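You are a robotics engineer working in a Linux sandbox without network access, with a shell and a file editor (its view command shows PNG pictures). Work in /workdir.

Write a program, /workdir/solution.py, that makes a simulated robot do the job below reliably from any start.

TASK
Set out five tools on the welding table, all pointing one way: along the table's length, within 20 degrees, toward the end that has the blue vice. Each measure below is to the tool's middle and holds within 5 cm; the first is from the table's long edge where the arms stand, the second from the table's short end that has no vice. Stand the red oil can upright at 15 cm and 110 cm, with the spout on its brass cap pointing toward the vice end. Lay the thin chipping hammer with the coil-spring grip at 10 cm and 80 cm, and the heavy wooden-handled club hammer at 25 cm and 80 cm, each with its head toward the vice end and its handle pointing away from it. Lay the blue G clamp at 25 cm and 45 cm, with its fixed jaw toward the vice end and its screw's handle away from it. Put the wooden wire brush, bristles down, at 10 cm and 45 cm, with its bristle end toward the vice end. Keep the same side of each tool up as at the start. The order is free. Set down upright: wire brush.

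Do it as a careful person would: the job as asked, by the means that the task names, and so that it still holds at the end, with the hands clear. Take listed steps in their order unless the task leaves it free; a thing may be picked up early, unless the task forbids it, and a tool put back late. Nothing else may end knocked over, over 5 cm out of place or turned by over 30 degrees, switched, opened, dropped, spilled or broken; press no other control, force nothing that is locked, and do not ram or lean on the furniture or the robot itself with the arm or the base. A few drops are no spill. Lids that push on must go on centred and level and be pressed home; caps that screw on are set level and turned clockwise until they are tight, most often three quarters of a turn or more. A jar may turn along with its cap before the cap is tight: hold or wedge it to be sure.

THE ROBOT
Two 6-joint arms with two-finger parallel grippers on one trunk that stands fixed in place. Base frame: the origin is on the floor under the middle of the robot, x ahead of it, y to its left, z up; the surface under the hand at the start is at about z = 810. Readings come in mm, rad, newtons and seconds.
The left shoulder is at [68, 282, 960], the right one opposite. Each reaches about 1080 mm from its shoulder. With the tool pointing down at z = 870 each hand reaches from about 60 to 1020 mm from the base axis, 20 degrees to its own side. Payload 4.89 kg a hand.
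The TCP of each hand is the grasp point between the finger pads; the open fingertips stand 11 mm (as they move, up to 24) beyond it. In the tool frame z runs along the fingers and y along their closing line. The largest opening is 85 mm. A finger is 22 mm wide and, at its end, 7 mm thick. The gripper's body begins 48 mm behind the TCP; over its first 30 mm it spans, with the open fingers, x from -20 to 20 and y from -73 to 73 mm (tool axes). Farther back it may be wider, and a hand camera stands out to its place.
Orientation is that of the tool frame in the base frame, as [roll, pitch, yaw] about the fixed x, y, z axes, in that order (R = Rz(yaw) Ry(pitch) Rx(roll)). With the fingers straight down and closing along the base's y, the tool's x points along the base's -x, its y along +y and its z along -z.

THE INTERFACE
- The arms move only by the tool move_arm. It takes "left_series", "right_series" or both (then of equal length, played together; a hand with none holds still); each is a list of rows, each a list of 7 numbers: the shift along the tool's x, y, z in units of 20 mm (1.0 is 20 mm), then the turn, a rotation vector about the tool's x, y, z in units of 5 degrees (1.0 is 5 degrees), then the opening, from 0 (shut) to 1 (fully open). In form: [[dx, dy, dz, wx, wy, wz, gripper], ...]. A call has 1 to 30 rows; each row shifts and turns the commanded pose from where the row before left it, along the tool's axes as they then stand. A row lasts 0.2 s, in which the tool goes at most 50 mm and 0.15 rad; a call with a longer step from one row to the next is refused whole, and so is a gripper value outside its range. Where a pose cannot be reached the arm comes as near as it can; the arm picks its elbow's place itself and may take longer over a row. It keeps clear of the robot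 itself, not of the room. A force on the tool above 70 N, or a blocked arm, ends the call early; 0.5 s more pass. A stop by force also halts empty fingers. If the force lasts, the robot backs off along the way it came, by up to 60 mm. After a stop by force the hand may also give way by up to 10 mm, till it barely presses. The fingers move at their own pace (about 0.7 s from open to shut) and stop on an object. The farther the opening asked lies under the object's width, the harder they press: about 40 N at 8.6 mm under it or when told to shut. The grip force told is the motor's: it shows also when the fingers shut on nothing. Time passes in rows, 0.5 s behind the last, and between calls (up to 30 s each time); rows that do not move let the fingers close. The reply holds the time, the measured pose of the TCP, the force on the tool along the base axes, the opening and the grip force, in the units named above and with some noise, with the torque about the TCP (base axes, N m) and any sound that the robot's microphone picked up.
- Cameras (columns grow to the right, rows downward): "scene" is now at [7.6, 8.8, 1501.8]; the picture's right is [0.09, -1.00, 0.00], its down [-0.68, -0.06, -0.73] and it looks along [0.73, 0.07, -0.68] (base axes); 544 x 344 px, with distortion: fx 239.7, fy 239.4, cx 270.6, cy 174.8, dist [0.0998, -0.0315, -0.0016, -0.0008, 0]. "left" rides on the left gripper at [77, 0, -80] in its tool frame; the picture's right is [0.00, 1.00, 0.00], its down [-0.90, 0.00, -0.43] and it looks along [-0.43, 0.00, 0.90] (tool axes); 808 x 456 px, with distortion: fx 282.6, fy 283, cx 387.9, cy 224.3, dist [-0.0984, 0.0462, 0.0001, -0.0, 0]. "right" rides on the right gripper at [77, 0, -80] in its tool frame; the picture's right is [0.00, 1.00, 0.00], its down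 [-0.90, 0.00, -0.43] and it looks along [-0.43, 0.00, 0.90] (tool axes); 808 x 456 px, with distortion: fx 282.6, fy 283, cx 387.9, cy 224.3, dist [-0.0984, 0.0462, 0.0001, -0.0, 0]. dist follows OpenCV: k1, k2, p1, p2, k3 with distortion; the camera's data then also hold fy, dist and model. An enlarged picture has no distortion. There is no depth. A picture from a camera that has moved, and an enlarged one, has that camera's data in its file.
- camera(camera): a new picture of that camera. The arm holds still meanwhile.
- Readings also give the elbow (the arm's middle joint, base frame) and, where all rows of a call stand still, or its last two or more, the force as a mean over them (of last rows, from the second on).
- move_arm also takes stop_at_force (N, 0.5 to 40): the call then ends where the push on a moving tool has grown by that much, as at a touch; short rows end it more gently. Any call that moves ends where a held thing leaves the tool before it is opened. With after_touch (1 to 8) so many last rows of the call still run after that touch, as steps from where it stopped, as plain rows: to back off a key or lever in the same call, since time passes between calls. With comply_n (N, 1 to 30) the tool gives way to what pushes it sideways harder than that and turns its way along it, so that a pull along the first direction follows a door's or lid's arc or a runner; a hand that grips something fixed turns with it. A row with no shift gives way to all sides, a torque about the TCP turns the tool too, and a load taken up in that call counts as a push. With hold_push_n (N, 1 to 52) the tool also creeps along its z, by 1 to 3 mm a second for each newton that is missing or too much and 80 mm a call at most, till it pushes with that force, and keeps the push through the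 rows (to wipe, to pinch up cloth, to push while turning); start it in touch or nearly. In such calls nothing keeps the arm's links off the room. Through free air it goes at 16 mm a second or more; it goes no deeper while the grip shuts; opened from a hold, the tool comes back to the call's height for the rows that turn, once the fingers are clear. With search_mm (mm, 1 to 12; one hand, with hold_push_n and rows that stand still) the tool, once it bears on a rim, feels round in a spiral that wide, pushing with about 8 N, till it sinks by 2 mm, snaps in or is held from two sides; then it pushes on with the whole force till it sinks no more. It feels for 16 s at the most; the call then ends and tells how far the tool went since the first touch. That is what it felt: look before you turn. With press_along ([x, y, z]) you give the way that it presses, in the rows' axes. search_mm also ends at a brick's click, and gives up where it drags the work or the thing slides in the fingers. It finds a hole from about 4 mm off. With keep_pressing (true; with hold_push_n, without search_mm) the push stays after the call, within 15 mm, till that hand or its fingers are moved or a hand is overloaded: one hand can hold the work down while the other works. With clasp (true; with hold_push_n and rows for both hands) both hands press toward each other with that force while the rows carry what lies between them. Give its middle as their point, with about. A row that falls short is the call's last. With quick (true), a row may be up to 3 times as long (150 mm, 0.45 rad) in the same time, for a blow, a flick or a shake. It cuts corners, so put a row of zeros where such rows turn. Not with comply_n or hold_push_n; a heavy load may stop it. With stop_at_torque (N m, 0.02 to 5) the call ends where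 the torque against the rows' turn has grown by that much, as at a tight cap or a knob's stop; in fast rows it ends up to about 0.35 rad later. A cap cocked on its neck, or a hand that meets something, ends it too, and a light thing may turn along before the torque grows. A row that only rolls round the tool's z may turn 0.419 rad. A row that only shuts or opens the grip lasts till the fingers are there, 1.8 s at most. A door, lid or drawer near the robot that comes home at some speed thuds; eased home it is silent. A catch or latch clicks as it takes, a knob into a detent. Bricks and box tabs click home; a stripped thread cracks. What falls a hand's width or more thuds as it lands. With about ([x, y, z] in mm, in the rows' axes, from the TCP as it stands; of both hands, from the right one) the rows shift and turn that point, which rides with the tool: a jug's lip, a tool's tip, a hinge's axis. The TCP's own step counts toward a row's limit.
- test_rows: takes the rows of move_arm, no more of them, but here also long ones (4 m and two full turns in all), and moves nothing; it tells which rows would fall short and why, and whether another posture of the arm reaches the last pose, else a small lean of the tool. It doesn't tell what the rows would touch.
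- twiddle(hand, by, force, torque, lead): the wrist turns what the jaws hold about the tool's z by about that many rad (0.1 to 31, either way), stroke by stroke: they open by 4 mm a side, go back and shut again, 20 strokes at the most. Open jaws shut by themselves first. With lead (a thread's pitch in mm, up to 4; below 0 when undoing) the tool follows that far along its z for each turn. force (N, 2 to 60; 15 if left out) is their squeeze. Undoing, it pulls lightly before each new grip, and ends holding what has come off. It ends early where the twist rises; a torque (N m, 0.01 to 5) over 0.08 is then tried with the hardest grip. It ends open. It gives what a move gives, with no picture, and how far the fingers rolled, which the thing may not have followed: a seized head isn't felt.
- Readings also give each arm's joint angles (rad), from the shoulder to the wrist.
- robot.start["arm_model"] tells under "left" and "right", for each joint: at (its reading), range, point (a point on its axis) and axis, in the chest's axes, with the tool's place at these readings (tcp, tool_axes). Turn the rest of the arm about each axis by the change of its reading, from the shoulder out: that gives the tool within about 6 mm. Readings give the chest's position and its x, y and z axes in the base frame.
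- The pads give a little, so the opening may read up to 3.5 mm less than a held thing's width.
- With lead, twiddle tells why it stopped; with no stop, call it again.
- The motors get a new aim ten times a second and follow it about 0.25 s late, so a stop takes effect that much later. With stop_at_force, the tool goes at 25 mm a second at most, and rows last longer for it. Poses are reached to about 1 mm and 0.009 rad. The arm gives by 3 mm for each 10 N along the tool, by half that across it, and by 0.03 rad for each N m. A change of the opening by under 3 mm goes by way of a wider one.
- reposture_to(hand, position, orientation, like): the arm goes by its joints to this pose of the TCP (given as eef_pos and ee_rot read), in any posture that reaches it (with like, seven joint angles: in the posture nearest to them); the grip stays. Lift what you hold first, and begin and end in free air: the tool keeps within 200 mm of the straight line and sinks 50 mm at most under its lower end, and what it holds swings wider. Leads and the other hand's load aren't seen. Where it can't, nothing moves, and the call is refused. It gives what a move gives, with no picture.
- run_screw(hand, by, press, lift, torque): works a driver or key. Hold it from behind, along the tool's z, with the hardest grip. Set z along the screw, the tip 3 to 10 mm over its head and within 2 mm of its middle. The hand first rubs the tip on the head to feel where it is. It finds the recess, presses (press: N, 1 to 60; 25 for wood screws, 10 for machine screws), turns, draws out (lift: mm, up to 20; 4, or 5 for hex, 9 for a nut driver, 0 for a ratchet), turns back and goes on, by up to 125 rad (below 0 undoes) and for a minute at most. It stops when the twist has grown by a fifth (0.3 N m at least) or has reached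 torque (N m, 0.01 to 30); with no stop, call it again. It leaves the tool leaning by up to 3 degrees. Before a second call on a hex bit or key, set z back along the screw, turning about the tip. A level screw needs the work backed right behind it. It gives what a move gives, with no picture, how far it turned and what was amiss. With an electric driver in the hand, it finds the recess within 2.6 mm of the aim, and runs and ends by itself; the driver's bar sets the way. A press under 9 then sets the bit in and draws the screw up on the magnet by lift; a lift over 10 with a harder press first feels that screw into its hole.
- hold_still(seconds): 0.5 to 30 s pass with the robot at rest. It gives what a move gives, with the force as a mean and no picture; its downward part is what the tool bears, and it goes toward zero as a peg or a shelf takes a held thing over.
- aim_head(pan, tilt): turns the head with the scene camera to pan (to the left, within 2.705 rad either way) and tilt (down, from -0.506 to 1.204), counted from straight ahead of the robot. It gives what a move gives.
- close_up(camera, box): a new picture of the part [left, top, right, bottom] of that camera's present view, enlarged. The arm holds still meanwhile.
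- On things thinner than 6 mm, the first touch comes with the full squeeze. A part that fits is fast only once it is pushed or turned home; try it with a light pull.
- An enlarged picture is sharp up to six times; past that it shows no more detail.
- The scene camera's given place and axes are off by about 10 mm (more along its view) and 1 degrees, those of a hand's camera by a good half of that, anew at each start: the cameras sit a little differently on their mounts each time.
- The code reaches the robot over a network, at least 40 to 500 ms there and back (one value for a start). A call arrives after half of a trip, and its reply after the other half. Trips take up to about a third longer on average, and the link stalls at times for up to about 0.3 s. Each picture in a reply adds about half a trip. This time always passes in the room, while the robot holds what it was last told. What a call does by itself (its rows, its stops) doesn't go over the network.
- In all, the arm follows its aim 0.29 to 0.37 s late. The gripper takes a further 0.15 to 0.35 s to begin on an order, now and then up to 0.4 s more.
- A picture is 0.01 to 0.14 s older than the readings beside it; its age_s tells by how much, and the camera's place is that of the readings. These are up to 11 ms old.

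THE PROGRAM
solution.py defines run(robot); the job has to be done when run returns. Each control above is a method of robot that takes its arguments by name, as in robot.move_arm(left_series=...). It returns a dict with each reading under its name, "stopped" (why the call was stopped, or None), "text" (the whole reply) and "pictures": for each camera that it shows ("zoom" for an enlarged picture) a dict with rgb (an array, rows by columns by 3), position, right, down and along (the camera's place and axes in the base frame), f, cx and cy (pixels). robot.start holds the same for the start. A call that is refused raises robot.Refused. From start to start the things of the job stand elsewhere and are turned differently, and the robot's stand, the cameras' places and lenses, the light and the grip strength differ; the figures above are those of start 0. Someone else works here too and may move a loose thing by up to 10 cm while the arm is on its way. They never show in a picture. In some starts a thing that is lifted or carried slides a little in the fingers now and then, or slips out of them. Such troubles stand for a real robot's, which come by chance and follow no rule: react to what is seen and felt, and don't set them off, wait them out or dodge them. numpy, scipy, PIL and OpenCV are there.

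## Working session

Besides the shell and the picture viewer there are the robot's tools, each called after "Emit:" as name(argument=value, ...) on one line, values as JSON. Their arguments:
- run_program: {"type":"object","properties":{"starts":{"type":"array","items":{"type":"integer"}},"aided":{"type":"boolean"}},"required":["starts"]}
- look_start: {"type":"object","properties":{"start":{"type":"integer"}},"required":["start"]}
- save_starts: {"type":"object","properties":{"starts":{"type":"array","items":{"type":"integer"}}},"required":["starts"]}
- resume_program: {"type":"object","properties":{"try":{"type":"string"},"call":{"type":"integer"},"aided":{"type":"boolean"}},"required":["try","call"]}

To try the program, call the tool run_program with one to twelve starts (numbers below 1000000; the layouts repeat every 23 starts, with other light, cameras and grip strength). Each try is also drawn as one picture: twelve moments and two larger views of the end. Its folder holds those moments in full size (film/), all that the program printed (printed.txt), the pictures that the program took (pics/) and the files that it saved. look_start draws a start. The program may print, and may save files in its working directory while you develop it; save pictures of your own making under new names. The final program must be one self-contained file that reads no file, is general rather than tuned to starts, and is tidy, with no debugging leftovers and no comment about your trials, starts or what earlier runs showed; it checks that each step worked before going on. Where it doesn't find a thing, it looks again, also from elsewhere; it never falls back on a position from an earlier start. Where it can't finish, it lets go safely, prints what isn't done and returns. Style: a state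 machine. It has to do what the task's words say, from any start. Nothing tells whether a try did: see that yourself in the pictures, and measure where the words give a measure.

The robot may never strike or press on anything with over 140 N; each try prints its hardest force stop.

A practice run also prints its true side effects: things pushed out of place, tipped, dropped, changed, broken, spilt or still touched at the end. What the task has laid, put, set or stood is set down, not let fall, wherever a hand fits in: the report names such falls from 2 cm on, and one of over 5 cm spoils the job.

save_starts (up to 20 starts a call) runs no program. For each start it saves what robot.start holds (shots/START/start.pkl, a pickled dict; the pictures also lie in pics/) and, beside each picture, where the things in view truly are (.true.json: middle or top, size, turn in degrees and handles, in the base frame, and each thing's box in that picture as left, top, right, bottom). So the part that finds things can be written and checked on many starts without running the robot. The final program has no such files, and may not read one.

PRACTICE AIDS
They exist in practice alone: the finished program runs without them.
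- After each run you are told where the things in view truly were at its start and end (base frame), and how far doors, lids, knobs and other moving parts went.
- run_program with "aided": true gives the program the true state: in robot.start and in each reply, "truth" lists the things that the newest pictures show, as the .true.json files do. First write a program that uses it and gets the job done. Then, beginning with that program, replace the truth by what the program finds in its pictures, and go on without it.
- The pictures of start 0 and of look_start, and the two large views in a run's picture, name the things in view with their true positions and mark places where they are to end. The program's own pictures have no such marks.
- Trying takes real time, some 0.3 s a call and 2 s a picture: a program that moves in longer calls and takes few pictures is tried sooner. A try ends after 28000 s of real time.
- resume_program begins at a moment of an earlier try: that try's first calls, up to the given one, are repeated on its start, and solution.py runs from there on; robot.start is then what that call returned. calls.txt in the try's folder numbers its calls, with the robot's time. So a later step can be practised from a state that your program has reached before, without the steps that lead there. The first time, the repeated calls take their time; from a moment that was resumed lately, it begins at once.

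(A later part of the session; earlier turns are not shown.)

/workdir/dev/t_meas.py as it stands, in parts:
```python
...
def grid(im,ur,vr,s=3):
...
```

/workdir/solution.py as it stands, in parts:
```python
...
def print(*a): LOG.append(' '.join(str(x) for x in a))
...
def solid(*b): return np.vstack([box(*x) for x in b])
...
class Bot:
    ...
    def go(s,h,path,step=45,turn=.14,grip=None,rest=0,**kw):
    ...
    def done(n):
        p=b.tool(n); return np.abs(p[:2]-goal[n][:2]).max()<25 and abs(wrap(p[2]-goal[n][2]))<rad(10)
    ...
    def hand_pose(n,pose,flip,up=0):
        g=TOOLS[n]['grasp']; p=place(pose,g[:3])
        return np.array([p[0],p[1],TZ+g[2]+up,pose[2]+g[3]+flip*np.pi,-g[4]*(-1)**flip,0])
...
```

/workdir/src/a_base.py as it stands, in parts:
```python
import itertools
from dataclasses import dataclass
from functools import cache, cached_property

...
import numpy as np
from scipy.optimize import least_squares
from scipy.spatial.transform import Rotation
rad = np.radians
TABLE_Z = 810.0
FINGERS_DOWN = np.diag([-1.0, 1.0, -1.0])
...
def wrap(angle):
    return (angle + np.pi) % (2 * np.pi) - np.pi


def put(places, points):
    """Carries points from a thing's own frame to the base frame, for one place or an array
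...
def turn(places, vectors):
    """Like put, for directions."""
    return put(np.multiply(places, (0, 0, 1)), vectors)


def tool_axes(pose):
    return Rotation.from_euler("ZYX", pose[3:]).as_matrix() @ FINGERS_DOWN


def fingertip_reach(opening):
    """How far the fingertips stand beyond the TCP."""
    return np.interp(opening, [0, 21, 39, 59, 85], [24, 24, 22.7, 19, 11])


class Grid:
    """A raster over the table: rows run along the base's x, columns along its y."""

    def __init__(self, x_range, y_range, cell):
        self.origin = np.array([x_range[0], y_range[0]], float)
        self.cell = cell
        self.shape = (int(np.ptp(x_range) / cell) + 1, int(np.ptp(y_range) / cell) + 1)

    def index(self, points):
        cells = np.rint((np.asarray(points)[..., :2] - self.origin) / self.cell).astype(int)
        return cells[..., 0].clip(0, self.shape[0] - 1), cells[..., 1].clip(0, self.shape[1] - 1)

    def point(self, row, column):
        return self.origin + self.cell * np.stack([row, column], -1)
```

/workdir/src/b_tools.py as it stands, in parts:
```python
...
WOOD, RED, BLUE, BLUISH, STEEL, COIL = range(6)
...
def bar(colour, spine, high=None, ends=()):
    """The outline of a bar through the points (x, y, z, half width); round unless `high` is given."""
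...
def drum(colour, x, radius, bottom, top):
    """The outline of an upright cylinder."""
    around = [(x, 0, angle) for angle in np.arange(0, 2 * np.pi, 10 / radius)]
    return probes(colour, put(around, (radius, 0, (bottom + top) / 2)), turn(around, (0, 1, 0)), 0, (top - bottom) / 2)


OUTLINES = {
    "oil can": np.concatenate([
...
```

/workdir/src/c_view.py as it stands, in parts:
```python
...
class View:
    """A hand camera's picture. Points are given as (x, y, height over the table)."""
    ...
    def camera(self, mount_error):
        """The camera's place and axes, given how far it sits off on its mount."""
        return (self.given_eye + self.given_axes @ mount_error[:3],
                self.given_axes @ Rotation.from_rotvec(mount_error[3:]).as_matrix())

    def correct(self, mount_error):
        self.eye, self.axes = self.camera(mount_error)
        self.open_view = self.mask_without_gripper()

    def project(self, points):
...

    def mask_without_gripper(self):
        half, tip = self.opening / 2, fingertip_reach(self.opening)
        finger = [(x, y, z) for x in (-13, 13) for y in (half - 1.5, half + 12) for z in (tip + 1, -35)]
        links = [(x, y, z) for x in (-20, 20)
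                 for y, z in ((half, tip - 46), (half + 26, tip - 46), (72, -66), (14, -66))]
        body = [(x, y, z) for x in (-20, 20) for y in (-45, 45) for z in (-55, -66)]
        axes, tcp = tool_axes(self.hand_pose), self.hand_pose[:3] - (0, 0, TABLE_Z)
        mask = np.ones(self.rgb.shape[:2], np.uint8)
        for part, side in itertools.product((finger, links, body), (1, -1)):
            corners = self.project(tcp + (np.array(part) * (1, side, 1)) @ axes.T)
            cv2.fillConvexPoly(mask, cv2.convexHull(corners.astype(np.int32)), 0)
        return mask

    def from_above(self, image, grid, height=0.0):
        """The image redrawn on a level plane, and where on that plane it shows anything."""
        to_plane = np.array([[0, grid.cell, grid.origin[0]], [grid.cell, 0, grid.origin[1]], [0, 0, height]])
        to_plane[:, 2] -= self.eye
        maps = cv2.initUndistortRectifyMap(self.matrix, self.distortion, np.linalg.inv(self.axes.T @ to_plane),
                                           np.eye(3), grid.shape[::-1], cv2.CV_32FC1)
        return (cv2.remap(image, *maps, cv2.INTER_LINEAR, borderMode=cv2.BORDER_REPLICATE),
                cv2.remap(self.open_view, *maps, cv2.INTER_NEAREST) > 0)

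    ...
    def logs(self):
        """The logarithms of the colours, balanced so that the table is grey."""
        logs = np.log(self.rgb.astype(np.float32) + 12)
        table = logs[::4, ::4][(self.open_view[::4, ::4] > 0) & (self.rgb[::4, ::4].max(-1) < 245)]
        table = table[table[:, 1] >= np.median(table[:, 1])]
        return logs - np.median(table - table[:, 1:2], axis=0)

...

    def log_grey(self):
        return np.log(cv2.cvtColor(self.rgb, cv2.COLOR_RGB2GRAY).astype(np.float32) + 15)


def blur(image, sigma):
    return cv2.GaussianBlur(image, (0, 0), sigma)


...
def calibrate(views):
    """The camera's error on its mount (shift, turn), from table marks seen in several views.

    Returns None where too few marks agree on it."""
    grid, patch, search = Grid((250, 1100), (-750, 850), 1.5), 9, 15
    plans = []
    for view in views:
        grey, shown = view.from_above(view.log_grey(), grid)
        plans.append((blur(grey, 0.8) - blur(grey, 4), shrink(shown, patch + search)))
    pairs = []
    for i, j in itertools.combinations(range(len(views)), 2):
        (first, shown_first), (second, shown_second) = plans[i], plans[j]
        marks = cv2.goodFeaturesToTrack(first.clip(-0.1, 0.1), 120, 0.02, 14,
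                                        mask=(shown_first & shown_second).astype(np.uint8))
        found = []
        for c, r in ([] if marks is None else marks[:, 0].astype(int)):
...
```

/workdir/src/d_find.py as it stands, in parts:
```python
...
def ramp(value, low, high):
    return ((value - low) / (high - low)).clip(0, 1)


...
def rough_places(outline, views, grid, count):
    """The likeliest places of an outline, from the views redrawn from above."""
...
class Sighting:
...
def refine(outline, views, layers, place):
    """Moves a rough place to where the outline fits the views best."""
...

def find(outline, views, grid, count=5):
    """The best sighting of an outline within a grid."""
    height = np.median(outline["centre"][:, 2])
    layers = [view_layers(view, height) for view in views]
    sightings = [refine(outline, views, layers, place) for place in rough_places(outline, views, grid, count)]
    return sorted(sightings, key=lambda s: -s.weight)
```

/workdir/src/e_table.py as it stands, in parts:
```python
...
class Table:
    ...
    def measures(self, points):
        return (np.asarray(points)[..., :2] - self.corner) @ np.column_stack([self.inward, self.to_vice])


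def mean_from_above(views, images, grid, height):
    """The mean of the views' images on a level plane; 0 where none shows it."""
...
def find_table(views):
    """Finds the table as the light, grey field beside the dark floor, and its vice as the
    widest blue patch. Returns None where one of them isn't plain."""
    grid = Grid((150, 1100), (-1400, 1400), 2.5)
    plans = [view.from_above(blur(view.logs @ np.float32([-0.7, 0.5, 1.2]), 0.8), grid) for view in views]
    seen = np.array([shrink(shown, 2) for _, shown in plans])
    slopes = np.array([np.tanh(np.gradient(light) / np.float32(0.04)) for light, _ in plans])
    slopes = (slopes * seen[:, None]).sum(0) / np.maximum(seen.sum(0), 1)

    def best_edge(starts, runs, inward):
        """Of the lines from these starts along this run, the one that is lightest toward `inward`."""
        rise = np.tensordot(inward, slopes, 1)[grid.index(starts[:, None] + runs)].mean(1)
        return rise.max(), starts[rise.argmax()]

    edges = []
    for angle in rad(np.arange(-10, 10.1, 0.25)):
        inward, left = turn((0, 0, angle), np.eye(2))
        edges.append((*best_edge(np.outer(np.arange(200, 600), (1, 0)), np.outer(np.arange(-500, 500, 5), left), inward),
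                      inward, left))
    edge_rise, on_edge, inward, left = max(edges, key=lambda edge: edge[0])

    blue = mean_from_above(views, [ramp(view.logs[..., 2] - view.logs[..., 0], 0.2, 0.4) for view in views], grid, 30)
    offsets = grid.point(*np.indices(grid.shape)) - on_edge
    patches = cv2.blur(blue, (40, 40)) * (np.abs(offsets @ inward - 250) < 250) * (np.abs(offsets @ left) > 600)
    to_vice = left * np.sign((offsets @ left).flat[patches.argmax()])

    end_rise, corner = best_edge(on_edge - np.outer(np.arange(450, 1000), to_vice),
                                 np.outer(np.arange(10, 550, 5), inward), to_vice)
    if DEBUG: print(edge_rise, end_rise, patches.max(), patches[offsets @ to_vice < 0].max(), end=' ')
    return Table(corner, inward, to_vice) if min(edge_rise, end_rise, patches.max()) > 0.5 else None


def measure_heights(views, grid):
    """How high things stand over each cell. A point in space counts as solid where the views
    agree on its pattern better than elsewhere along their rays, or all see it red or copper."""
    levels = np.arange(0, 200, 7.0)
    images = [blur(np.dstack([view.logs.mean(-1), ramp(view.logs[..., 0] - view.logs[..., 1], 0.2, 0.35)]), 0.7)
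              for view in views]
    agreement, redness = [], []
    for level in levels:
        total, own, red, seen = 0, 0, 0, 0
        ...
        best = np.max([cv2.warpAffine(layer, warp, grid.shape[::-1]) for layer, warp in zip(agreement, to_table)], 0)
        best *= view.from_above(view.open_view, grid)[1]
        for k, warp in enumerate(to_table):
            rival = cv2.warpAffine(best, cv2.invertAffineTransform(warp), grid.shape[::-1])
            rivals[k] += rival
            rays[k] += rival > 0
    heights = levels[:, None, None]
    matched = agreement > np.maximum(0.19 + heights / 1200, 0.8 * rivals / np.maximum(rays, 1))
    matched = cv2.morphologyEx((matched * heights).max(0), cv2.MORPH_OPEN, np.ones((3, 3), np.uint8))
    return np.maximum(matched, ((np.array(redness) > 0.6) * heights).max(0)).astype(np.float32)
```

View /workdir/dev/m0.png

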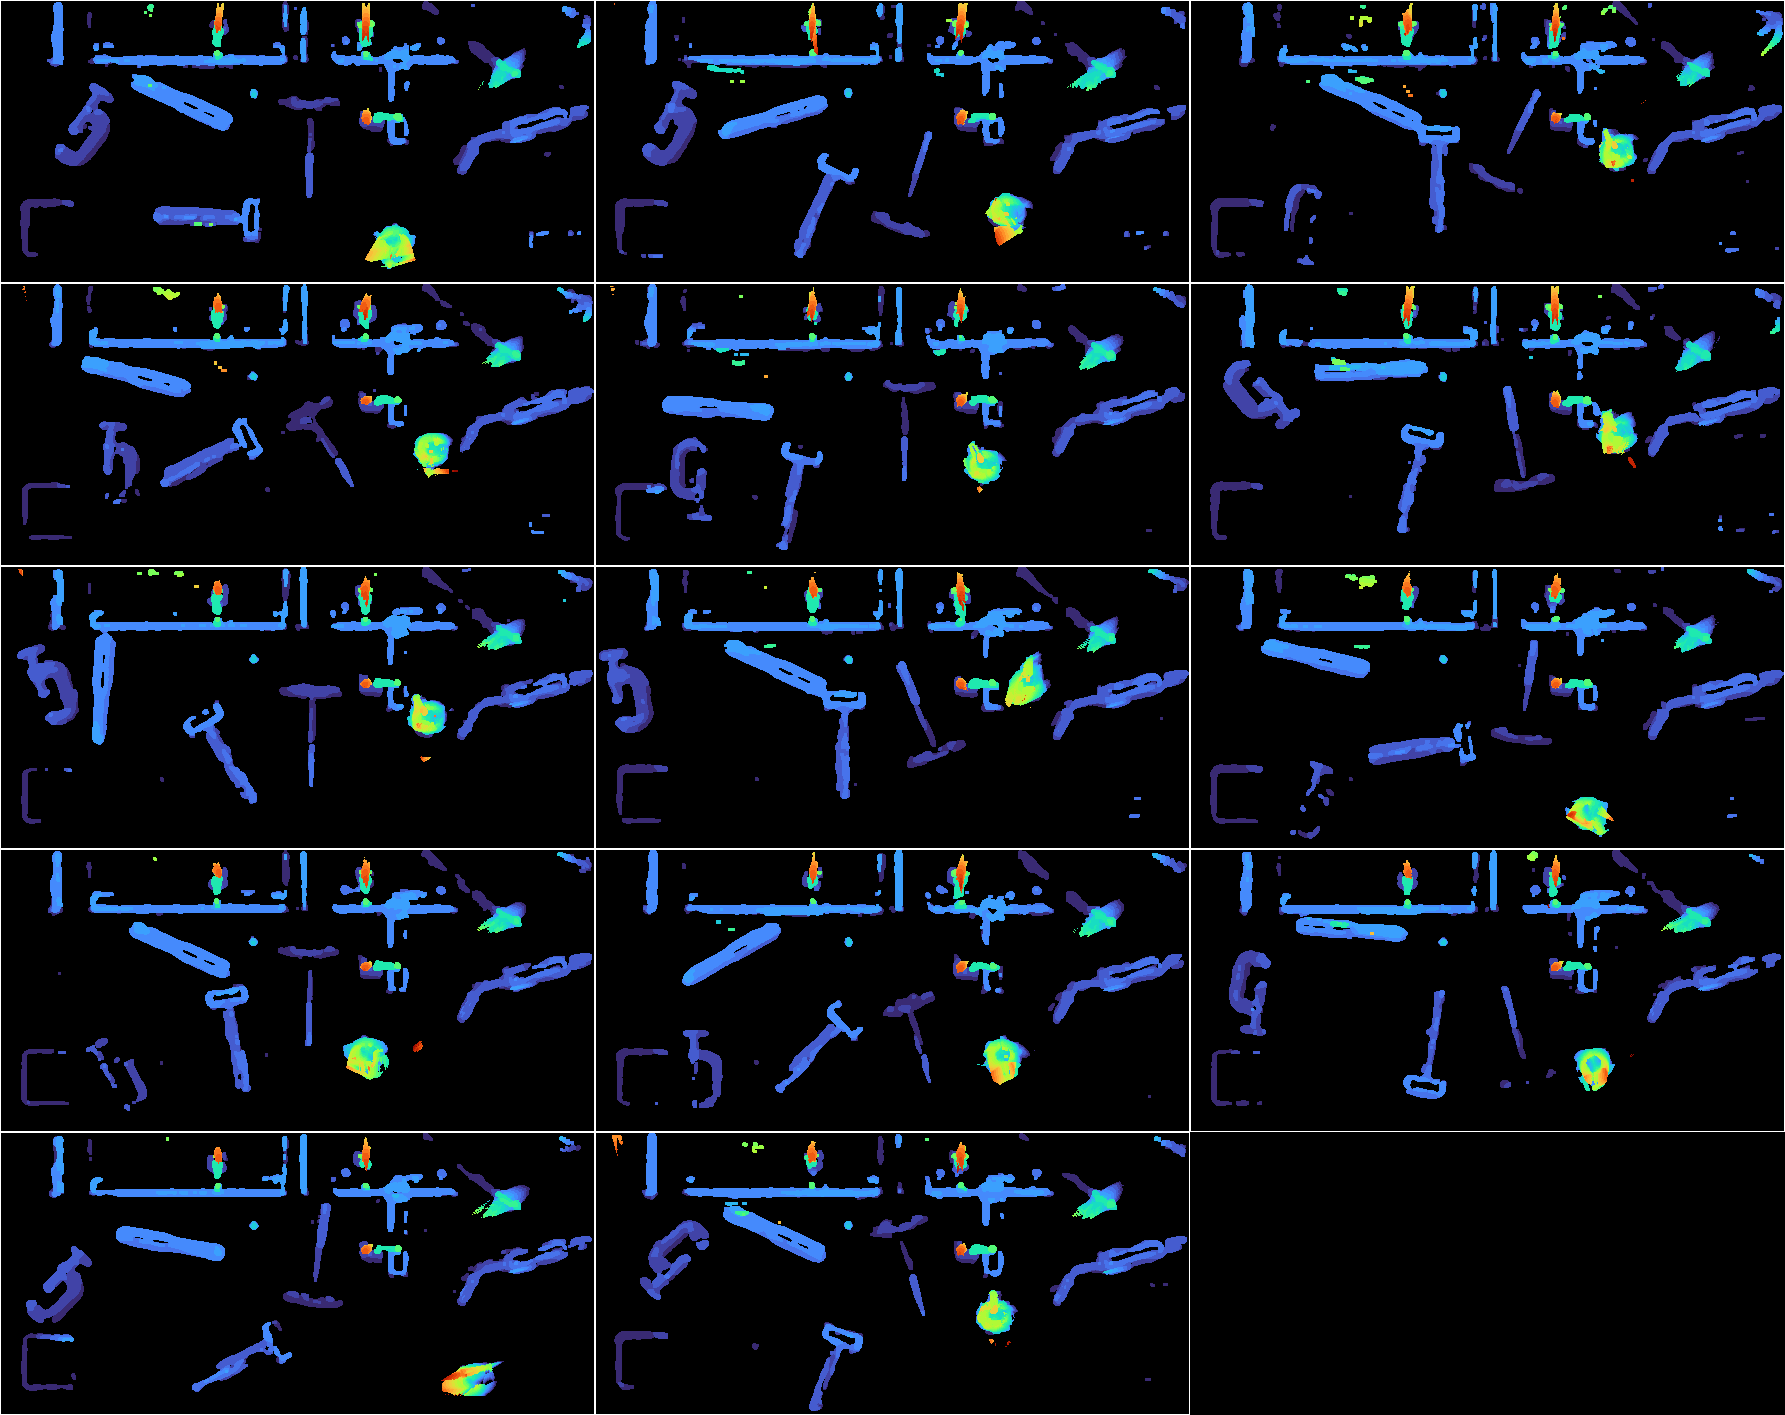

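```bash
cd /workdir && python - <<'E'
s=open('src/b_tools.py').read()
a=s.index("OUTLINES = {")
s=s[:a]+'''def box_corners(box, margin=0.0):
    """The corners of a box (x from, x to, y from, y to, z from, z to)."""
    return np.array(list(itertools.product(*(np.reshape(box, (3, 2)) + (-margin, margin)))))


def box_points(boxes):
    """Upright columns (x, y, z from, z to) that fill these boxes."""
    return np.array([(x, y, z0, z1) for x0, x1, y0, y1, z0, z1 in boxes
                     for x in np.linspace(x0, x1, int((x1 - x0) / 10) + 2)
                     for y in np.linspace(y0, y1, int((y1 - y0) / 10) + 2)])


@dataclass(eq=False)
class Tool:
    name: str
    goal: tuple           # from the near edge, and from the end without the vice
    outline: list         # probes
    least_fit: float      # of the outline, to count as seen
    boxes: list           # the room it takes up
    grip: tuple           # where the TCP goes; the fingers close along y
    width: float          # between the fingers
    weight: float         # N
    spare: float = 30.0   # the opening beyond its width, where there is room
    play: float = 0.0     # how far the grip may be moved along it
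    lean: float = 0.0     # of the hand, back from its tip
    slide: float = 0.0    # of the open fingers toward its head, which then cannot tip down

    def __post_init__(self):
        self.outline = np.concatenate(self.outline)
        self.solid = box_points(self.boxes)


TOOLS = [
    Tool("oil can", goal=(150, 1100), grip=(-29, 0, 118), width=40, weight=3.5, spare=35, lean=rad(18),
         boxes=[(-66, 12, -39, 39, 0, 95), (-93, -7, -20, 20, 15, 140), (-20, 93, -5, 5, 140, 186)],
         least_fit=0.5, outline=[
             drum(RED, -27.5, 39, 0, 65),
             bar(RED, [(-68, 0, 102, 7), (-82, 0, 99, 7), (-91, 0, 88, 7)], high=1),
             bar(STEEL, [(-42, 0, 126, 6), (-88, 0, 124, 6)], high=1),
             bar(WOOD, [(-20, 0, 148, 4.5), (-5, 0, 165, 4.3), (15, 0, 177, 4), (40, 0, 182, 3.5),
                        (65, 0, 182.5, 3), (93, 0, 180, 2)])]),
    Tool("chipping hammer", goal=(100, 800), grip=(12, -2.4, 27), width=10, weight=4, spare=35,
         boxes=[(-125, -12, -15, 10, 0, 25), (-12, 105, -8, 3, 5, 17), (105, 126, -72, 72, 0, 22)],
         least_fit=0.48, outline=[
             bar(COIL, [(-122, -2.4, 12, 12), (-16, -2.4, 12, 12)]),
             bar(STEEL, [(-10, -2.4, 11, 5), (103, -2.4, 11, 5)]),
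             bar(STEEL, [(115.7, -42.7, 21, 10), (115.7, 37.7, 21, 10)], high=0.5, ends=[0, -1]),
             bar(STEEL, [(115.7, -46, 11, 8.5), (115.7, -72, 11, 5)], ends=[-1]),
             bar(STEEL, [(115.7, 41, 11, 8), (115.7, 70, 11, 2)])]),
    Tool("wire brush", goal=(100, 450), grip=(35, 0, 44), width=30, weight=1.2, spare=25, play=30,
         boxes=[(-137, 15, -12, 12, 10, 40), (15, 133, -16, 16, 0, 40)],
         least_fit=0.68, outline=[
             bar(WOOD, [(-137, 0, 32.5, 9), (-120, 0, 32.5, 12), (-15, 0, 32.5, 9.5), (15, 0, 32.5, 15.5),
                        (118, 0, 32.5, 15.5), (133, 0, 32.5, 10)], high=8, ends=[0, -1])]),
    Tool("club hammer", goal=(250, 800), grip=(82, 0, 27), width=26, weight=11, slide=16,
         boxes=[(-130, 90, -16, 16, 0, 36), (90, 130, -47, 47, 0, 40)],
         least_fit=0.56, outline=[
             bar(WOOD, [(-130, 0, 17, 16.5), (-40, 0, 18, 15.5), (55, 0, 20, 12), (90, 0, 20, 13)], ends=[0, -1]),
             bar(BLUISH, [(110, -46, 37, 19), (110, 46, 37, 19)], high=3, ends=[0, -1])]),
    Tool("G clamp", goal=(250, 450), grip=(8, 38, 27), width=22, weight=5, spare=28,
         boxes=[(-50, 97, 27, 49, 0, 27), (-54, -26, -34, 27, 0, 27), (72, 97, -34, 27, 0, 27),
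                (-102, 28, -30, -14, 5, 20), (-99, -90, -49, 13, 5, 20)],
         least_fit=0.56, outline=[
             bar(BLUE, [(-39, -33, 13, 12), (-38, 14, 13, 10.5), (-31, 31.5, 13, 10.5), (-14, 38.5, 13, 10.5),
                        (61, 38.5, 13, 10.5), (78, 31.5, 13, 10.5), (85, 14, 13, 10.5), (85, -20, 13, 10.5)]),
             bar(STEEL, [(-24, -21.7, 13, 5.5), (22, -21.7, 13, 5.5)]),
             bar(STEEL, [(-90, -21.7, 13, 5.5), (-56, -21.7, 13, 5.5)]),
             bar(STEEL, [(-94.7, -49, 13, 3), (-94.7, 12, 13, 3)])]),
]
'''
open('src/b_tools.py','w').write(s)

s=open('src/c_view.py').read()
s=s.replace('''        self.open_view = self.mask_without_gripper()
''','''        self.open_view = np.ones(self.rgb.shape[:2], np.uint8)
        self.blank_gripper()
''')
a=s.index("    def mask_without_gripper"); b=s.index("    def from_above")
s=s[:a]+'''    def blank(self, corners):
        """Leaves out of account the part of the picture that a body with these corners covers."""
        if ((corners - self.eye) @ self.axes[:, 2]).min() > 5:
            cv2.fillConvexPoly(self.open_view, cv2.convexHull(self.project(corners).astype(np.int32)), 0)

    def blank_gripper(self):
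        half, tip = self.opening / 2, fingertip_reach(self.opening)
        finger = box_corners((-13, 13, half - 1.5, half + 12, -35, tip + 1))
        links = [(x, y, z) for x in (-20, 20)
                 for y, z in ((half, tip - 46), (half + 26, tip - 46), (72, -66), (14, -66))]
        body = box_corners((-20, 20, -45, 45, -66, -55))
        axes, tcp = tool_axes(self.hand_pose), self.hand_pose[:3] - (0, 0, TABLE_Z)
        for part, side in itertools.product((finger, links, body), (1, -1)):
            self.blank(tcp + (np.array(part) * (1, side, 1)) @ axes.T)

'''+s[b:]
a=s.index("\n    def log_grey"); b=s.index("\n\ndef blur")
s=s[:a]+s[b:]
s=s.replace("view.from_above(view.log_grey(), grid)","view.from_above(view.logs.mean(-1), grid)")
open('src/c_view.py','w').write(s)

s=open('src/d_find.py').read()
s=s.replace('''def find(outline, views, grid, count=5):
    """The best sighting of an outline within a grid."""''','''def sightings(outline, views, grid):
    """The likeliest places of an outline within a grid, the best first."""''')
s=s.replace('''    sightings = [refine(outline, views, layers, place) for place in rough_places(outline, views, grid, count)]
    return sorted(sightings, key=lambda s: -s.weight)''','''    found = [refine(outline, views, layers, place) for place in rough_places(outline, views, grid, 6)]
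    return sorted(found, key=lambda sighting: -sighting.weight)''')
open('src/d_find.py','w').write(s)

s=open('src/a_base.py').read()
s=s.replace("import itertools\n","import itertools\nfrom collections import Counter\n")
s=s.replace("from scipy.optimize","from scipy.ndimage import maximum_filter1d\nfrom scipy.optimize")
s=s.replace('''    def __init__(self, x_range, y_range, cell):
        self.origin = np.array([x_range[0], y_range[0]], float)
        self.cell = cell
        self.shape = (int(np.ptp(x_range) / cell) + 1, int(np.ptp(y_range) / cell) + 1)
''','''    def __init__(self, corners, cell):
        corners = np.asarray(corners, float)[:, :2]
        self.origin, self.cell = corners.min(0), cell
        self.shape = tuple(int(span / cell) + 1 for span in np.ptp(corners, axis=0))
''')
open('src/a_base.py','w').write(s)
s=open('src/c_view.py').read()
s=s.replace("Grid((250, 1100), (-750, 850), 1.5)","Grid([(250, -750), (1100, 850)], 1.5)")
open('src/c_view.py','w').write(s)

s=open('src/e_table.py').read()
s=s.replace("Grid((150, 1100), (-1400, 1400), 2.5)","Grid([(150, -1400), (1100, 1400)], 2.5)")
a=s.index("    blue = mean_from_above"); b=s.index("def measure_heights")
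s=s[:a]+'''    blue = mean_from_above(views, [ramp(view.logs[..., 2] - view.logs[..., 0], 0.2, 0.4) for view in views], grid, 30)
    patches = cv2.blur(cv2.erode(blue, np.ones((9, 9), np.uint8)), (30, 30))
    cells = grid.point(*np.indices(grid.shape))
    ends = []
    for to_vice in (left, -left):
        end_rise, corner = best_edge(on_edge - np.outer(np.arange(450, 1000), to_vice),
                                     np.outer(np.arange(10, 550, 5), inward), to_vice)
        table = Table(corner, inward, to_vice)
        from_edge, from_end = np.moveaxis(table.measures(cells), -1, 0)
        vice = patches[(from_edge > 0) & (from_edge < 500) & (from_end > 1300)].max(initial=0)
        ends.append((min(edge_rise, end_rise) > 0.6 and vice > 0.25, vice, table))
    plain, _, table = max(ends, key=lambda end: end[:2])
    return table if plain else None


'''+s[b:]
s=s.replace('''    matched = cv2.morphologyEx((matched * heights).max(0), cv2.MORPH_OPEN, np.ones((3, 3), np.uint8))
    return np.maximum(matched, ((np.array(redness) > 0.6) * heights).max(0)).astype(np.float32)
''','''    thin, broad = (cv2.morphologyEx((matched * heights).max(0), cv2.MORPH_OPEN, np.ones((k, k), np.uint8)) for k in (3, 5))
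    return np.max([np.minimum(thin, 45), broad, ((np.array(redness) > 0.6) * heights).max(0)], 0).astype(np.float32)


class Obstacles:
    """How high things stand over the table: the tools at these places, and other things if given."""

    def __init__(self, grid, places, margin, other_things=0.0):
        self.grid = grid
        heights = np.zeros(grid.shape, np.float32) + other_things
        for tool, place in places:
            np.maximum.at(heights, grid.index(put(place, tool.solid)), tool.solid[:, 3])
        size = 2 * int(margin / grid.cell) + 1
        self.heights = cv2.dilate(heights, cv2.getStructuringElement(cv2.MORPH_ELLIPSE, (size, size)))

    def overlap(self, places, body):
        """How far things reach up past each point of a body's underside, at these places."""
        return (self.heights[self.grid.index(put(places, body))] - body[:, 2]).clip(0)

    def lift(self, places, body):
        """How far a body has to be lifted at these places to be clear."""
        return self.overlap(places, body).max(-1)
''')
open('src/e_table.py','w').write(s)
E
cat > src/f_arm.py <<'E'


# ---------------------------------------------------------------- the arms

FULLY_OPEN = 85.0
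TRAVEL_Z = TABLE_Z + 250
# For the left hand, as (x, y, z, heading); mirrored for the right. The first is where it rests.
LOOKOUTS = [(450, 620, 1170, 0), (470, 430, 1190, 0), (470, 170, 1190, 0), (640, 70, 1170, rad(70)),
            (760, 120, 1170, 0), (760, 260, 1170, 0), (750, 400, 1170, 0), (610, 520, 1170, rad(-70))]


class Setback(Exception):
    """A step didn't work; the text says what was seen or felt."""


class Arm:
    def __init__(self, robot, side):
        self.robot, self.side = robot, side
        self.mirror = 1 if side == "left" else -1
        self.base = np.array([60.0, 420.0 * self.mirror])
        self.lookouts = [np.array([x, self.mirror * y, z, self.mirror * heading, 0, 0]) for x, y, z, heading in LOOKOUTS]
        self.mount_error = None
        self.asked_opening = FULLY_OPEN
        self.read(robot.start, 0.0)

    def read(self, reply, heading):
        """Takes over the readings; the heading is counted in the turn nearest to the given one."""
        axes = Rotation.from_euler("xyz", reply[f"{self.side}_ee_rot"]).as_matrix()
        angles = Rotation.from_matrix(axes @ FINGERS_DOWN).as_euler("ZYX")
        angles[0] = heading + wrap(angles[0] - heading)
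        self.pose = np.append(reply[f"{self.side}_eef_pos"], angles)
        self.opening = reply[f"{self.side}_opening"]

    def rows(self, poses, step, swing):
        """The rows that lead through these poses, and the pose after each."""
        path = [self.pose]
        for pose in poses:
            change = pose - path[-1]
            count = max(1, int(np.ceil(max(np.linalg.norm(change[:3]) / step, np.abs(change[3:]).sum() / swing))))
            path.extend(np.linspace(path[-1], pose, count + 1)[1:])
        path.append(path[-1])
        rows = []
        for before, after in zip(path, path[1:]):
            back = tool_axes(before).T
            rows.append([*(back @ (after - before)[:3] / 20).tolist(),
                         *(Rotation.from_matrix(back @ tool_axes(after)).as_rotvec() / rad(5)).tolist(),
                         float(self.asked_opening / FULLY_OPEN)])
        return rows, path[1:]

    def reaches(self, poses):
        rows, _ = self.rows(poses, 400, 1.0)
        return "every row is in reach" in self.robot.test_rows(**{f"{self.side}_series": rows[:30]})["text"]

    def play(self, poses, step, swing, **options):
        """Goes through the poses and comes to rest. Returns why it was stopped, or None."""
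        rows, path = self.rows(poses, step, swing)
        for first in range(0, len(rows), 30):
            reply = self.robot.move_arm(**{f"{self.side}_series": rows[first:first + 30]}, **options)
            self.read(reply, np.mean([pose[3] for pose in path[first:first + 30]]))
            if reply["stopped"]:
                return reply["stopped"]
        return None

    def move(self, poses, step=45, swing=0.14):
        stopped = self.play(poses, step, swing)
        if stopped:
            raise Setback(stopped)

    def feel_toward(self, pose, force):
        """Creeps toward a pose until the hand meets something. Returns whether it did."""
        return self.play([pose], 5, 0.03, stop_at_force=force) is not None

    def set_opening(self, opening):
        self.asked_opening = min(opening, FULLY_OPEN)
        self.play([self.pose], 1, 1)

    def aloft(self, pose, z=TRAVEL_Z):
        """A pose above the given one, clear of all on the table, drawn in as far as the arm's reach asks."""
        out = pose[:2] - self.base
        farthest = 790 - 0.5 * (z - TRAVEL_Z)
        return np.array([*(self.base + out * min(1, farthest / np.linalg.norm(out))), max(pose[2], z), *pose[3:]])

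    def way_to(self, pose):
        """The poses that lead the empty hand up, across and down to a pose."""
        return [self.aloft(self.pose), self.aloft(pose), pose]

    def rest(self):
        if np.linalg.norm((self.pose - self.lookouts[0])[:3]) > 20:
            self.move(self.way_to(self.lookouts[0]))

    def look(self):
        picture = self.robot.camera(camera=self.side)["pictures"][self.side]
        return View(picture, self.pose, self.opening, np.zeros(6) if self.mount_error is None else self.mount_error)

    def look_from(self, poses):
        views = []
        for pose in poses:
            self.move([self.aloft(self.pose), pose])
            views.append(self.look())
        return views
E
cat > src/g_plan.py <<'E'


# ---------------------------------------------------------------- grasps and ways

CLEARANCE = 22.0


def raised(pose, lift):
    return pose + np.array([0, 0, lift, 0, 0, 0])


@dataclass(frozen=True)
class Grasp:
    tool: Tool
    flip: float      # of the hand against the tool: 0 or half a turn
    shift: float     # of the grip along the tool
    opening: float
    pitch: float
    roll: float

    @cached_property
    def grip(self):
        return np.add(self.tool.grip, (self.shift, 0, abs(np.sin(self.roll)) * self.opening / 2))

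    def pose(self, place, lift=0.0, back=0.0):
        """The hand's pose for the tool at this place; `back` is counted along the tool."""
        x, y, z = put(place, self.grip - (back, 0, 0))
        return np.array([x, y, TABLE_Z + z + lift, place[2] + self.flip,
                         self.pitch - self.tool.lean * np.cos(self.flip), self.roll])

    def place(self, pose):
        """The tool's place for the hand at this pose."""
        direction = pose[3] - self.flip
        return np.append(pose[:2] - turn((0, 0, direction), self.grip[:2]), direction)

    def underside(self, opening, back=0.0):
        """The lowest points of the fingers, palm, wrist and camera, in the tool's frame."""
        half, tip = opening / 2, fingertip_reach(opening)
        side = box_points([(-11, 11, half, half + 8, tip, 0), (-20, 20, half, half + 26, tip - 40, 0),
                           (-20, 20, 0, 73, -48, 0), (-40, 40, 0, 40, -78, 0), (40, 100, 0, 25, -55, 0)])[:, :3]
        pose = self.pose(np.zeros(3), back=back)
        return pose[:3] - (0, 0, TABLE_Z) + np.vstack([side, side * (1, -1, 1)]) @ tool_axes(pose).T


def grasps(tool):
    """All ways to take a tool, each with a cost for how far it departs from the plain one."""
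    leans = [(0, 0)] if tool.lean else [(0, 0), (rad(15), 0), (rad(-15), 0), (0, rad(10)), (0, rad(-10))]
    for flip, shift, spare, lean in itertools.product((0, np.pi), {0, tool.play, -tool.play / 2}, (tool.spare, 12), leans):
        yield (abs(shift) / 50 + 0.5 * (spare < tool.spare) + 8 * any(lean),
               Grasp(tool, flip, shift, tool.width + spare, *lean))


def plan_way(grasp, start, end, table, obstacles):
    """The poses that carry a tool from start to end: round other things where it can, and as low as they allow."""
    body = np.vstack([grasp.tool.solid[:, :3], grasp.underside(grasp.tool.width)])
    middle = table.measures((start + end) / 2)
    bends = [table.place(*middle)] + [table.place(from_edge, max(middle[1] + aside, 100))
                                      for from_edge in range(100, 451, 70) for aside in range(-280, 281, 70)]
    bends = np.array([(x, y, direction) for x, y, _ in bends for direction in np.linspace(start[2], end[2], 3)])
    ways = np.concatenate([np.linspace(start, bends, 16, axis=1), np.linspace(bends, end, 16, axis=1)[:, 1:]], 1)
    lifts = maximum_filter1d(np.array([obstacles.lift(way, body) for way in ways]), 3, axis=1)
    lengths = np.linalg.norm(np.diff(ways, axis=1) * (1, 1, 100), axis=2)
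    best = np.argmin((lengths * (1 + (lifts[:, 1:] + lifts[:, :-1]) / 25)).sum(1) + 5 * lifts.max(1))
    return [grasp.pose(place, lift + CLEARANCE) for place, lift in zip(ways[best], lifts[best])]
E
cat > src/h_job.py <<'E'


# ---------------------------------------------------------------- the job

MOST_TRIES = 10      # for each tool
MOST_SURVEYS = 4
HOVER, LOW = 100.0, 45.0


class Job:
    """A state machine: each state is a method that returns the next state, or None at the end.

    survey -> choose -> plan -> approach -> descend -> grip -> carry -> set_down -> inspect -> choose ... -> review

    A step that doesn't work leads to recover and from there to relocate."""

    def __init__(self, robot):
        self.robot = robot
        self.arms = [Arm(robot, "right"), Arm(robot, "left")]
        self.table = self.grid = self.other_things = None
        self.places = {}            # of the tools, as last seen
        self.surveys = self.setbacks = 0
        self.tries = Counter()      # by tool
        self.failures = Counter()   # by arm and grasp
        self.tool = self.target = self.arm = self.grasp = self.way = None

    def run(self):
        state = self.survey
        while state:
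            try:
                state = state()
            except (Setback, self.robot.Refused) as setback:
                print(f"{self.tool.name if self.tool else 'Looking around'}: {setback}")
                self.setbacks += 1
                state = self.recover if self.setbacks < 30 else None
        self.finish()

    # What is known

    def goal(self, tool):
        return self.table.place(*tool.goal)

    def in_place(self, tool):
        if tool not in self.places:
            return False
        off = self.places[tool] - self.goal(tool)
        return np.abs(off[:2]).max() < 28 and abs(wrap(off[2])) < rad(11)

    def waiting(self):
        return [tool for tool in TOOLS
                if tool in self.places and not self.in_place(tool) and self.tries[tool] < MOST_TRIES]

    def others(self, tool):
        return [(other, place) for other, place in self.places.items() if other is not tool]

    def obstacles(self, tool, margin):
        return Obstacles(self.grid, self.others(tool), margin, self.other_things)

    def sight(self, tool, views, grid):
        """The best sighting of a tool that isn't another tool taken for it."""
        others = Obstacles(self.grid, self.others(tool), 8)
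        return next((sighting for sighting in sightings(tool.outline, views, grid)
                     if (others.overlap(sighting.place, tool.solid) > 0).mean() < 0.5), Sighting(np.zeros(3), 0, 0))

    def spot(self, tool, views, grid=None):
        """Looks for a tool, near its last place unless a grid is given, and notes where it is."""
        sighting = self.sight(tool, views, grid or self.around(tool))
        seen = sighting.fit > tool.least_fit and sighting.share > 0.6
        if seen:
            self.places[tool] = sighting.place
        return seen

    def around(self, tool):
        return Grid(self.places[tool][:2] + np.array([(-240, -240), (240, 240)]), 2.5)

    def has_moved(self, before, after, along, across):
        """Whether the tool's grip lies so much elsewhere at one place than at the other."""
        shift = turn(-before, put(after, self.grasp.grip) - put(before, self.grasp.grip))
        return abs(shift[0]) > along or abs(shift[1]) > across or abs(wrap(after[2] - before[2])) > rad(9)

    def check_hold(self):
        if abs(self.arm.opening - self.tool.width) > 6:
            raise Setback(f"the fingers stand at {self.arm.opening:.0f} mm, not at its {self.tool.width:.0f} mm")

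    # The states

    def survey(self):
        """Looks at the table from many sides, each time from other places, and finds all that is on it."""
        self.tool = None
        aside = np.array([-20, 25 * (-1) ** self.surveys, -10, 0.1, 0, 0]) * self.surveys
        self.surveys += 1
        for arm in self.arms:
            arm.rest()
        views = []
        for arm in self.arms:
            seen = arm.look_from([pose + aside for pose in arm.lookouts])
            arm.rest()
            if arm.mount_error is None:
                arm.mount_error = calibrate(seen)
            if arm.mount_error is not None:
                for view in seen:
                    view.correct(arm.mount_error)
                views += seen
        if all(arm.mount_error is not None for arm in self.arms):
            self.table = self.table or find_table(views)
        if not self.table:
            return self.survey if self.surveys < MOST_SURVEYS else None

        corners = [self.table.place(from_edge, from_end) for from_edge in (-60, 720) for from_end in (-40, 1550)]
        self.grid, self.places = Grid(corners, 2.5), {}
        for tool in TOOLS:
            self.spot(tool, views, Grid(corners, 3.5))
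        for (tool, place), view in itertools.product(self.places.items(), views):
            for box in tool.boxes:
                view.blank(put(place, box_corners(box, 5)))
        on_table = self.table.measures(self.grid.point(*np.indices(self.grid.shape))).min(-1) > 20
        self.other_things = measure_heights(views, self.grid) * on_table
        return self.choose

    def choose(self):
        """Picks a tool whose place is free, or else one to be put out of the way."""
        if len(self.places) < len(TOOLS) and self.surveys < MOST_SURVEYS:
            return self.survey
        waiting = self.waiting()
        nudges = sorted(itertools.product((0, -8, 8, -16, 16), repeat=2), key=np.linalg.norm)
        for tool in waiting:
            others = Obstacles(self.grid, self.others(tool), 15)
            for nudge in nudges:
                target = self.table.place(*np.add(tool.goal, nudge))
                if others.lift(target, tool.solid) == 0:
                    self.tool, self.target = tool, target
                    return self.plan
        for tool in waiting:
            goals = [(other, self.goal(other)) for other in waiting if other is not tool]
            if Obstacles(self.grid, goals, 15).lift(self.places[tool], tool.solid) > 0:
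                taken = Obstacles(self.grid, goals + self.others(tool), 25, self.other_things)
                spots = np.array([(*self.table.place(from_edge, from_end)[:2], direction)
                                  for from_edge in range(100, 451, 25) for from_end in range(150, 1201, 25)
                                  for direction in (self.goal(tool)[2], self.places[tool][2])])
                spots = spots[taken.lift(spots, tool.solid) == 0]
                if len(spots):
                    self.tool = tool
                    self.target = spots[np.linalg.norm((spots - self.places[tool])[:, :2], axis=1).argmin()]
                    return self.plan
        return self.review

    def plan(self):
        """Picks the arm and the grasp: clear of other things, with little turning, and in reach all the way."""
        tool, place = self.tool, self.places[self.tool]
        self.tries[tool] += 1
        close, wide = self.obstacles(tool, 3), self.obstacles(tool, 20)
        options = []
        for cost, grasp in grasps(tool):
            hand = grasp.underside(grasp.opening, tool.slide)
            cost += close.lift(np.array([place, self.target]), hand).max() / 5 + wide.lift(place, hand) / 50
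            first = wrap(place[2] + grasp.flip)
            last = wrap(self.target[2] + grasp.flip)
            for arm, heading in itertools.product(self.arms, (first, first - 2 * np.pi * np.sign(first))):
                stretch = max(np.linalg.norm(spot[:2] - arm.base) for spot in (place, self.target))
                if abs(heading) < rad(215) and stretch < 1050:
                    options.append((cost + stretch / 200 + 0.6 * abs(heading) + 0.5 * abs(last - heading)
                                    + 1.5 * self.failures[arm, grasp], arm, grasp,
                                    np.append(place[:2], heading - grasp.flip), np.append(self.target[:2], last - grasp.flip)))
        for _, arm, grasp, start, end in sorted(options, key=lambda option: option[0])[:60]:
            for other in self.arms:
                if other is not arm:
                    other.rest()
            way = plan_way(grasp, start, end, self.table, wide)
            if arm.reaches([*arm.way_to(grasp.pose(start, LOW + 25, tool.slide)), grasp.pose(start),
                            *way[::5], grasp.pose(end), grasp.pose(end, HOVER)]):
                self.arm, self.grasp, self.places[tool], self.target = arm, grasp, start, end
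                return self.approach
        print(f"{tool.name}: out of reach")
        self.tries[tool] = MOST_TRIES
        return self.choose

    def approach(self):
        """Goes over the tool and looks at it closely."""
        tool, planned = self.tool, self.places[self.tool]
        way = self.arm.way_to(self.grasp.pose(planned, HOVER, tool.slide))
        if not self.arm.reaches(way):
            way = self.arm.way_to(self.grasp.pose(planned, LOW + 25, tool.slide))
        self.arm.move(way)
        if not self.spot(tool, [self.arm.look()]):
            raise Setback("not seen under the hand")
        place = self.places[tool]
        place[2] = planned[2] + wrap(place[2] - planned[2])
        return self.choose if self.has_moved(planned, place, 15, 15) else self.descend

    def descend(self):
        """Lowers the open fingers round the tool, feeling for a touch and watching that it stays put."""
        tool, place = self.tool, self.places[self.tool]
        self.arm.move([np.append(self.grasp.pose(place, 0, tool.slide)[:2], self.arm.pose[2:])])
        self.arm.set_opening(self.grasp.opening)
        for lift in (LOW, 0):
            if self.arm.feel_toward(self.grasp.pose(place, lift, tool.slide), 6):
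                self.failures[self.arm, self.grasp] += 1
                raise Setback("the hand met something on its way down")
            sighting = self.sight(tool, [self.arm.look()], self.around(tool))
            if self.has_moved(place, sighting.place, 28, 10):
                raise Setback("no longer seen between the fingers")
        return self.grip

    def grip(self):
        if self.tool.slide:
            self.arm.set_opening(self.tool.width + 10)
            self.arm.feel_toward(self.grasp.pose(self.places[self.tool]), 12)
        self.arm.set_opening(0)
        self.failures[self.arm, self.grasp] += abs(self.arm.opening - self.tool.width) > 6
        self.check_hold()
        return self.carry

    def carry(self):
        way = plan_way(self.grasp, self.places[self.tool], self.target, self.table, self.obstacles(self.tool, 20))
        for leg in [way[:1], way[1:11], way[11:21], way[21:], [self.grasp.pose(self.target, CLEARANCE)]]:
            self.arm.move(leg, step=22, swing=0.1)
            self.check_hold()
        return self.set_down

    def set_down(self):
        """Lowers the tool until the table bears it, and lets go."""
        if not self.arm.feel_toward(self.grasp.pose(self.target, -12), max(2.5, 0.8 * self.tool.weight)):
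            raise Setback("no table felt under it")
        self.check_hold()
        self.let_go()
        return self.inspect

    def inspect(self):
        return self.choose if self.spot(self.tool, [self.arm.look()]) else self.relocate

    def let_go(self):
        """Opens the fingers and draws them up from the tool."""
        if self.arm.asked_opening == 0:
            self.places[self.tool] = self.grasp.place(self.arm.pose)
            self.arm.set_opening(self.grasp.opening)
        if self.tool.slide:
            self.arm.move([self.arm.pose - np.append(turn(self.places[self.tool], (5, 0, 0)), (0, 0, 0))])
        self.arm.move([raised(self.arm.pose, max(0, self.grasp.pose(np.zeros(3), HOVER)[2] - self.arm.pose[2]))], step=25)
        self.arm.set_opening(FULLY_OPEN)

    def put_down_here(self):
        """Lowers whatever the shut fingers still hold until it is borne, and lets go."""
        if self.arm.asked_opening == 0 and self.arm.opening > 4:
            depth = self.arm.pose[2] - self.grasp.pose(np.zeros(3), -5)[2]
            self.arm.feel_toward(raised(self.arm.pose, -depth), max(2.5, 0.8 * self.tool.weight))
        self.let_go()

    def recover(self):
        if not (self.tool and self.grasp and self.grasp.tool is self.tool):
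            return self.survey if self.surveys < MOST_SURVEYS else None
        self.put_down_here()
        return self.relocate

    def relocate(self):
        """Looks for the tool again from higher up, and from elsewhere if need be."""
        arm, views = self.arm, []
        over = np.array([*self.places[self.tool][:2], 0, arm.pose[3], 0, 0])
        for aside in ((0, 0, 0, 0), (0, 90, 0, -0.5), (-60, -90, 0, -1)):
            pose = over + np.append(aside, (0, 0)) * (1, 1, 1, np.copysign(1, over[3]), 1, 1)
            views += arm.look_from([arm.aloft(pose, TRAVEL_Z + 50)])
            if self.spot(self.tool, views):
                return self.choose
        del self.places[self.tool]
        return self.choose

    def review(self):
        """Looks at all the tools once more, with the hands clear of them."""
        self.tool, views = None, []
        before = self.waiting()
        for arm in self.arms:
            arm.rest()
        for arm in self.arms:
            views += arm.look_from(arm.lookouts[1:3])
            arm.rest()
        for tool in list(self.places):
            if not self.spot(tool, views):
                del self.places[tool]
        lost = len(self.places) < len(TOOLS) and self.surveys < MOST_SURVEYS
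        return self.choose if lost or self.waiting() != before else None

    def finish(self):
        """Leaves the hands empty and clear, and tells what isn't done."""
        try:
            if self.arm and self.arm.asked_opening < FULLY_OPEN:
                self.put_down_here()
            for arm in self.arms:
                arm.rest()
        except (Setback, self.robot.Refused) as setback:
            print(f"The hands did not get to their rest: {setback}")
        left = [tool.name + ("" if tool in self.places else " (not found)") for tool in TOOLS if not self.in_place(tool)]
        print("Not done: " + ", ".join(left) if left else "All five tools are set out.")


def run(robot):
    Job(robot).run()
E
cat > dev/harness.py <<'E'


# ---- development harness (not part of the final program)
import pickle, time, traceback
LOG = []; PICS = []; TRUTH = {}; NOW = [0.0, None]
class Proxy:
    def __init__(s, r): s.r = r; s.start = r.start; s.Refused = r.Refused; s.note(r.start)
    def note(s, rep):
        NOW[0] = rep.get('time', NOW[0])
        if 'left_eef_pos' in rep: NOW[1] = rep
        for t in rep.get('truth', []) or []: TRUTH[t['name']] = t
        return rep
    def __getattr__(s, k):
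        def call(**kw):
            rep = s.note(getattr(s.r, k)(**kw))
            if k == 'test_rows' and 'every row' not in rep['text']: LOG.append('      unreachable ' + rep['text'][:140])
            if k == 'camera': s.pic = rep['pictures'][kw['camera']]
            return rep
        return call
def f1(a): return np.round(np.asarray(a, float) * ([1, 1, 57.3] if len(a) == 3 else [1, 1, 1, 57.3, 57.3, 57.3])).astype(int).tolist()
def true_place(tool):
    t = TRUTH.get(tool.name.lower())
    return None if t is None else np.array([*t['centre'][:2], wrap(rad(t['yaw'] + (180 if tool.name == 'oil can' else 0)))])
STATE = ['']
_look = Arm.look
def look(self):
    v = _look(self); p = dict(self.robot.pic); p['rgb'] = cv2.imencode('.png', p['rgb'])[1]
    PICS.append(dict(tag=STATE[0], hand=self.side, pic=p, pose=self.pose, opening=self.opening, truth=dict(TRUTH))); return v
Arm.look = look
_sight = Job.sight
def sight(self, tool, views, grid):
    s = _sight(self, tool, views, grid); tp = true_place(tool)
    LOG.append('      #%d sight %s %s fit %.2f share %.2f %s' % (len(PICS) - 1, tool.name, f1(s.place), s.fit, s.share,
               '' if tp is None else 'err %s' % f1(np.append(turn(-tp, s.place - tp)[:2], wrap(s.place[2] - tp[2])))))
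    return s
Job.sight = sight
def traced(name):
    f = getattr(Job, name)
    def g(self):
        STATE[0] = name + (' ' + self.tool.name.lower() if self.tool and name not in ('survey', 'review') else ''); t0 = time.time()
        try: return f(self)
        except Setback as e: LOG.append('  !! %s' % e); raise
        finally:
            x = ''
            if name == 'plan' and self.grasp: x = '%s flip %.0f shift %.0f open %.0f lean %.2f %.2f from %s to %s' % (self.arm.side, self.grasp.flip, self.grasp.shift, self.grasp.opening, self.grasp.pitch, self.grasp.roll, f1(self.places[self.tool]), f1(self.target))
            elif name == 'survey' and self.table: x = 'corner %s' % self.table.corner.round(); pickle.dump((self.grid.origin, self.other_things), open('heights.pkl', 'wb'))
            elif name in ('grip', 'carry', 'set_down', 'descend', 'recover'):
                a = self.arm; t = TRUTH.get(self.tool.name.lower(), {}) if self.tool else {}
                x = 'pose %s open %.1f grip %.0f F %s tilt %s' % (f1(a.pose), a.opening, NOW[1][a.side + '_grasp_force'], NOW[1][a.side + '_ft_force'], t.get('tilt'))
            if name != 'choose': LOG.append('%6.1f %s %s (%.0fs)' % (NOW[0], STATE[0], x, time.time() - t0))
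    setattr(Job, name, g)
for n in 'survey choose plan approach descend grip carry set_down inspect recover relocate review'.split(): traced(n)
_way = plan_way
def plan_way(grasp, start, end, table, obstacles):
    w = _way(grasp, start, end, table, obstacles)
    if STATE[0].startswith('carry'): LOG.append('      lifts %s bend %s' % ([int(p[2] - TABLE_Z - grasp.grip[2]) for p in w[::2]], f1(grasp.place(w[15]))))
    return w
def run(robot):
    job = Job(Proxy(robot))
    try: job.run()
    except Exception: LOG.append(traceback.format_exc()); raise
    finally:
        pickle.dump(PICS, open('pics.pkl', 'wb')); pickle.dump({a.side: a.mount_error for a in job.arms}, open('mounts.pkl', 'wb')); open('log.txt', 'w').write('\n'.join(LOG) + '\n')
E
cat > dev/build.sh <<'E'
cd /workdir; cat src/*.py > solution.py; [ "$1" = dev ] && cat dev/harness.py >> solution.py; python -c "import solution" && wc -l solution.py; rm -rf __pycache__
E
sh dev/build.sh dev; grep -n "Refused" -r runs/005_start3/*.txt | head -2
```

```text
1076 solution.py
```

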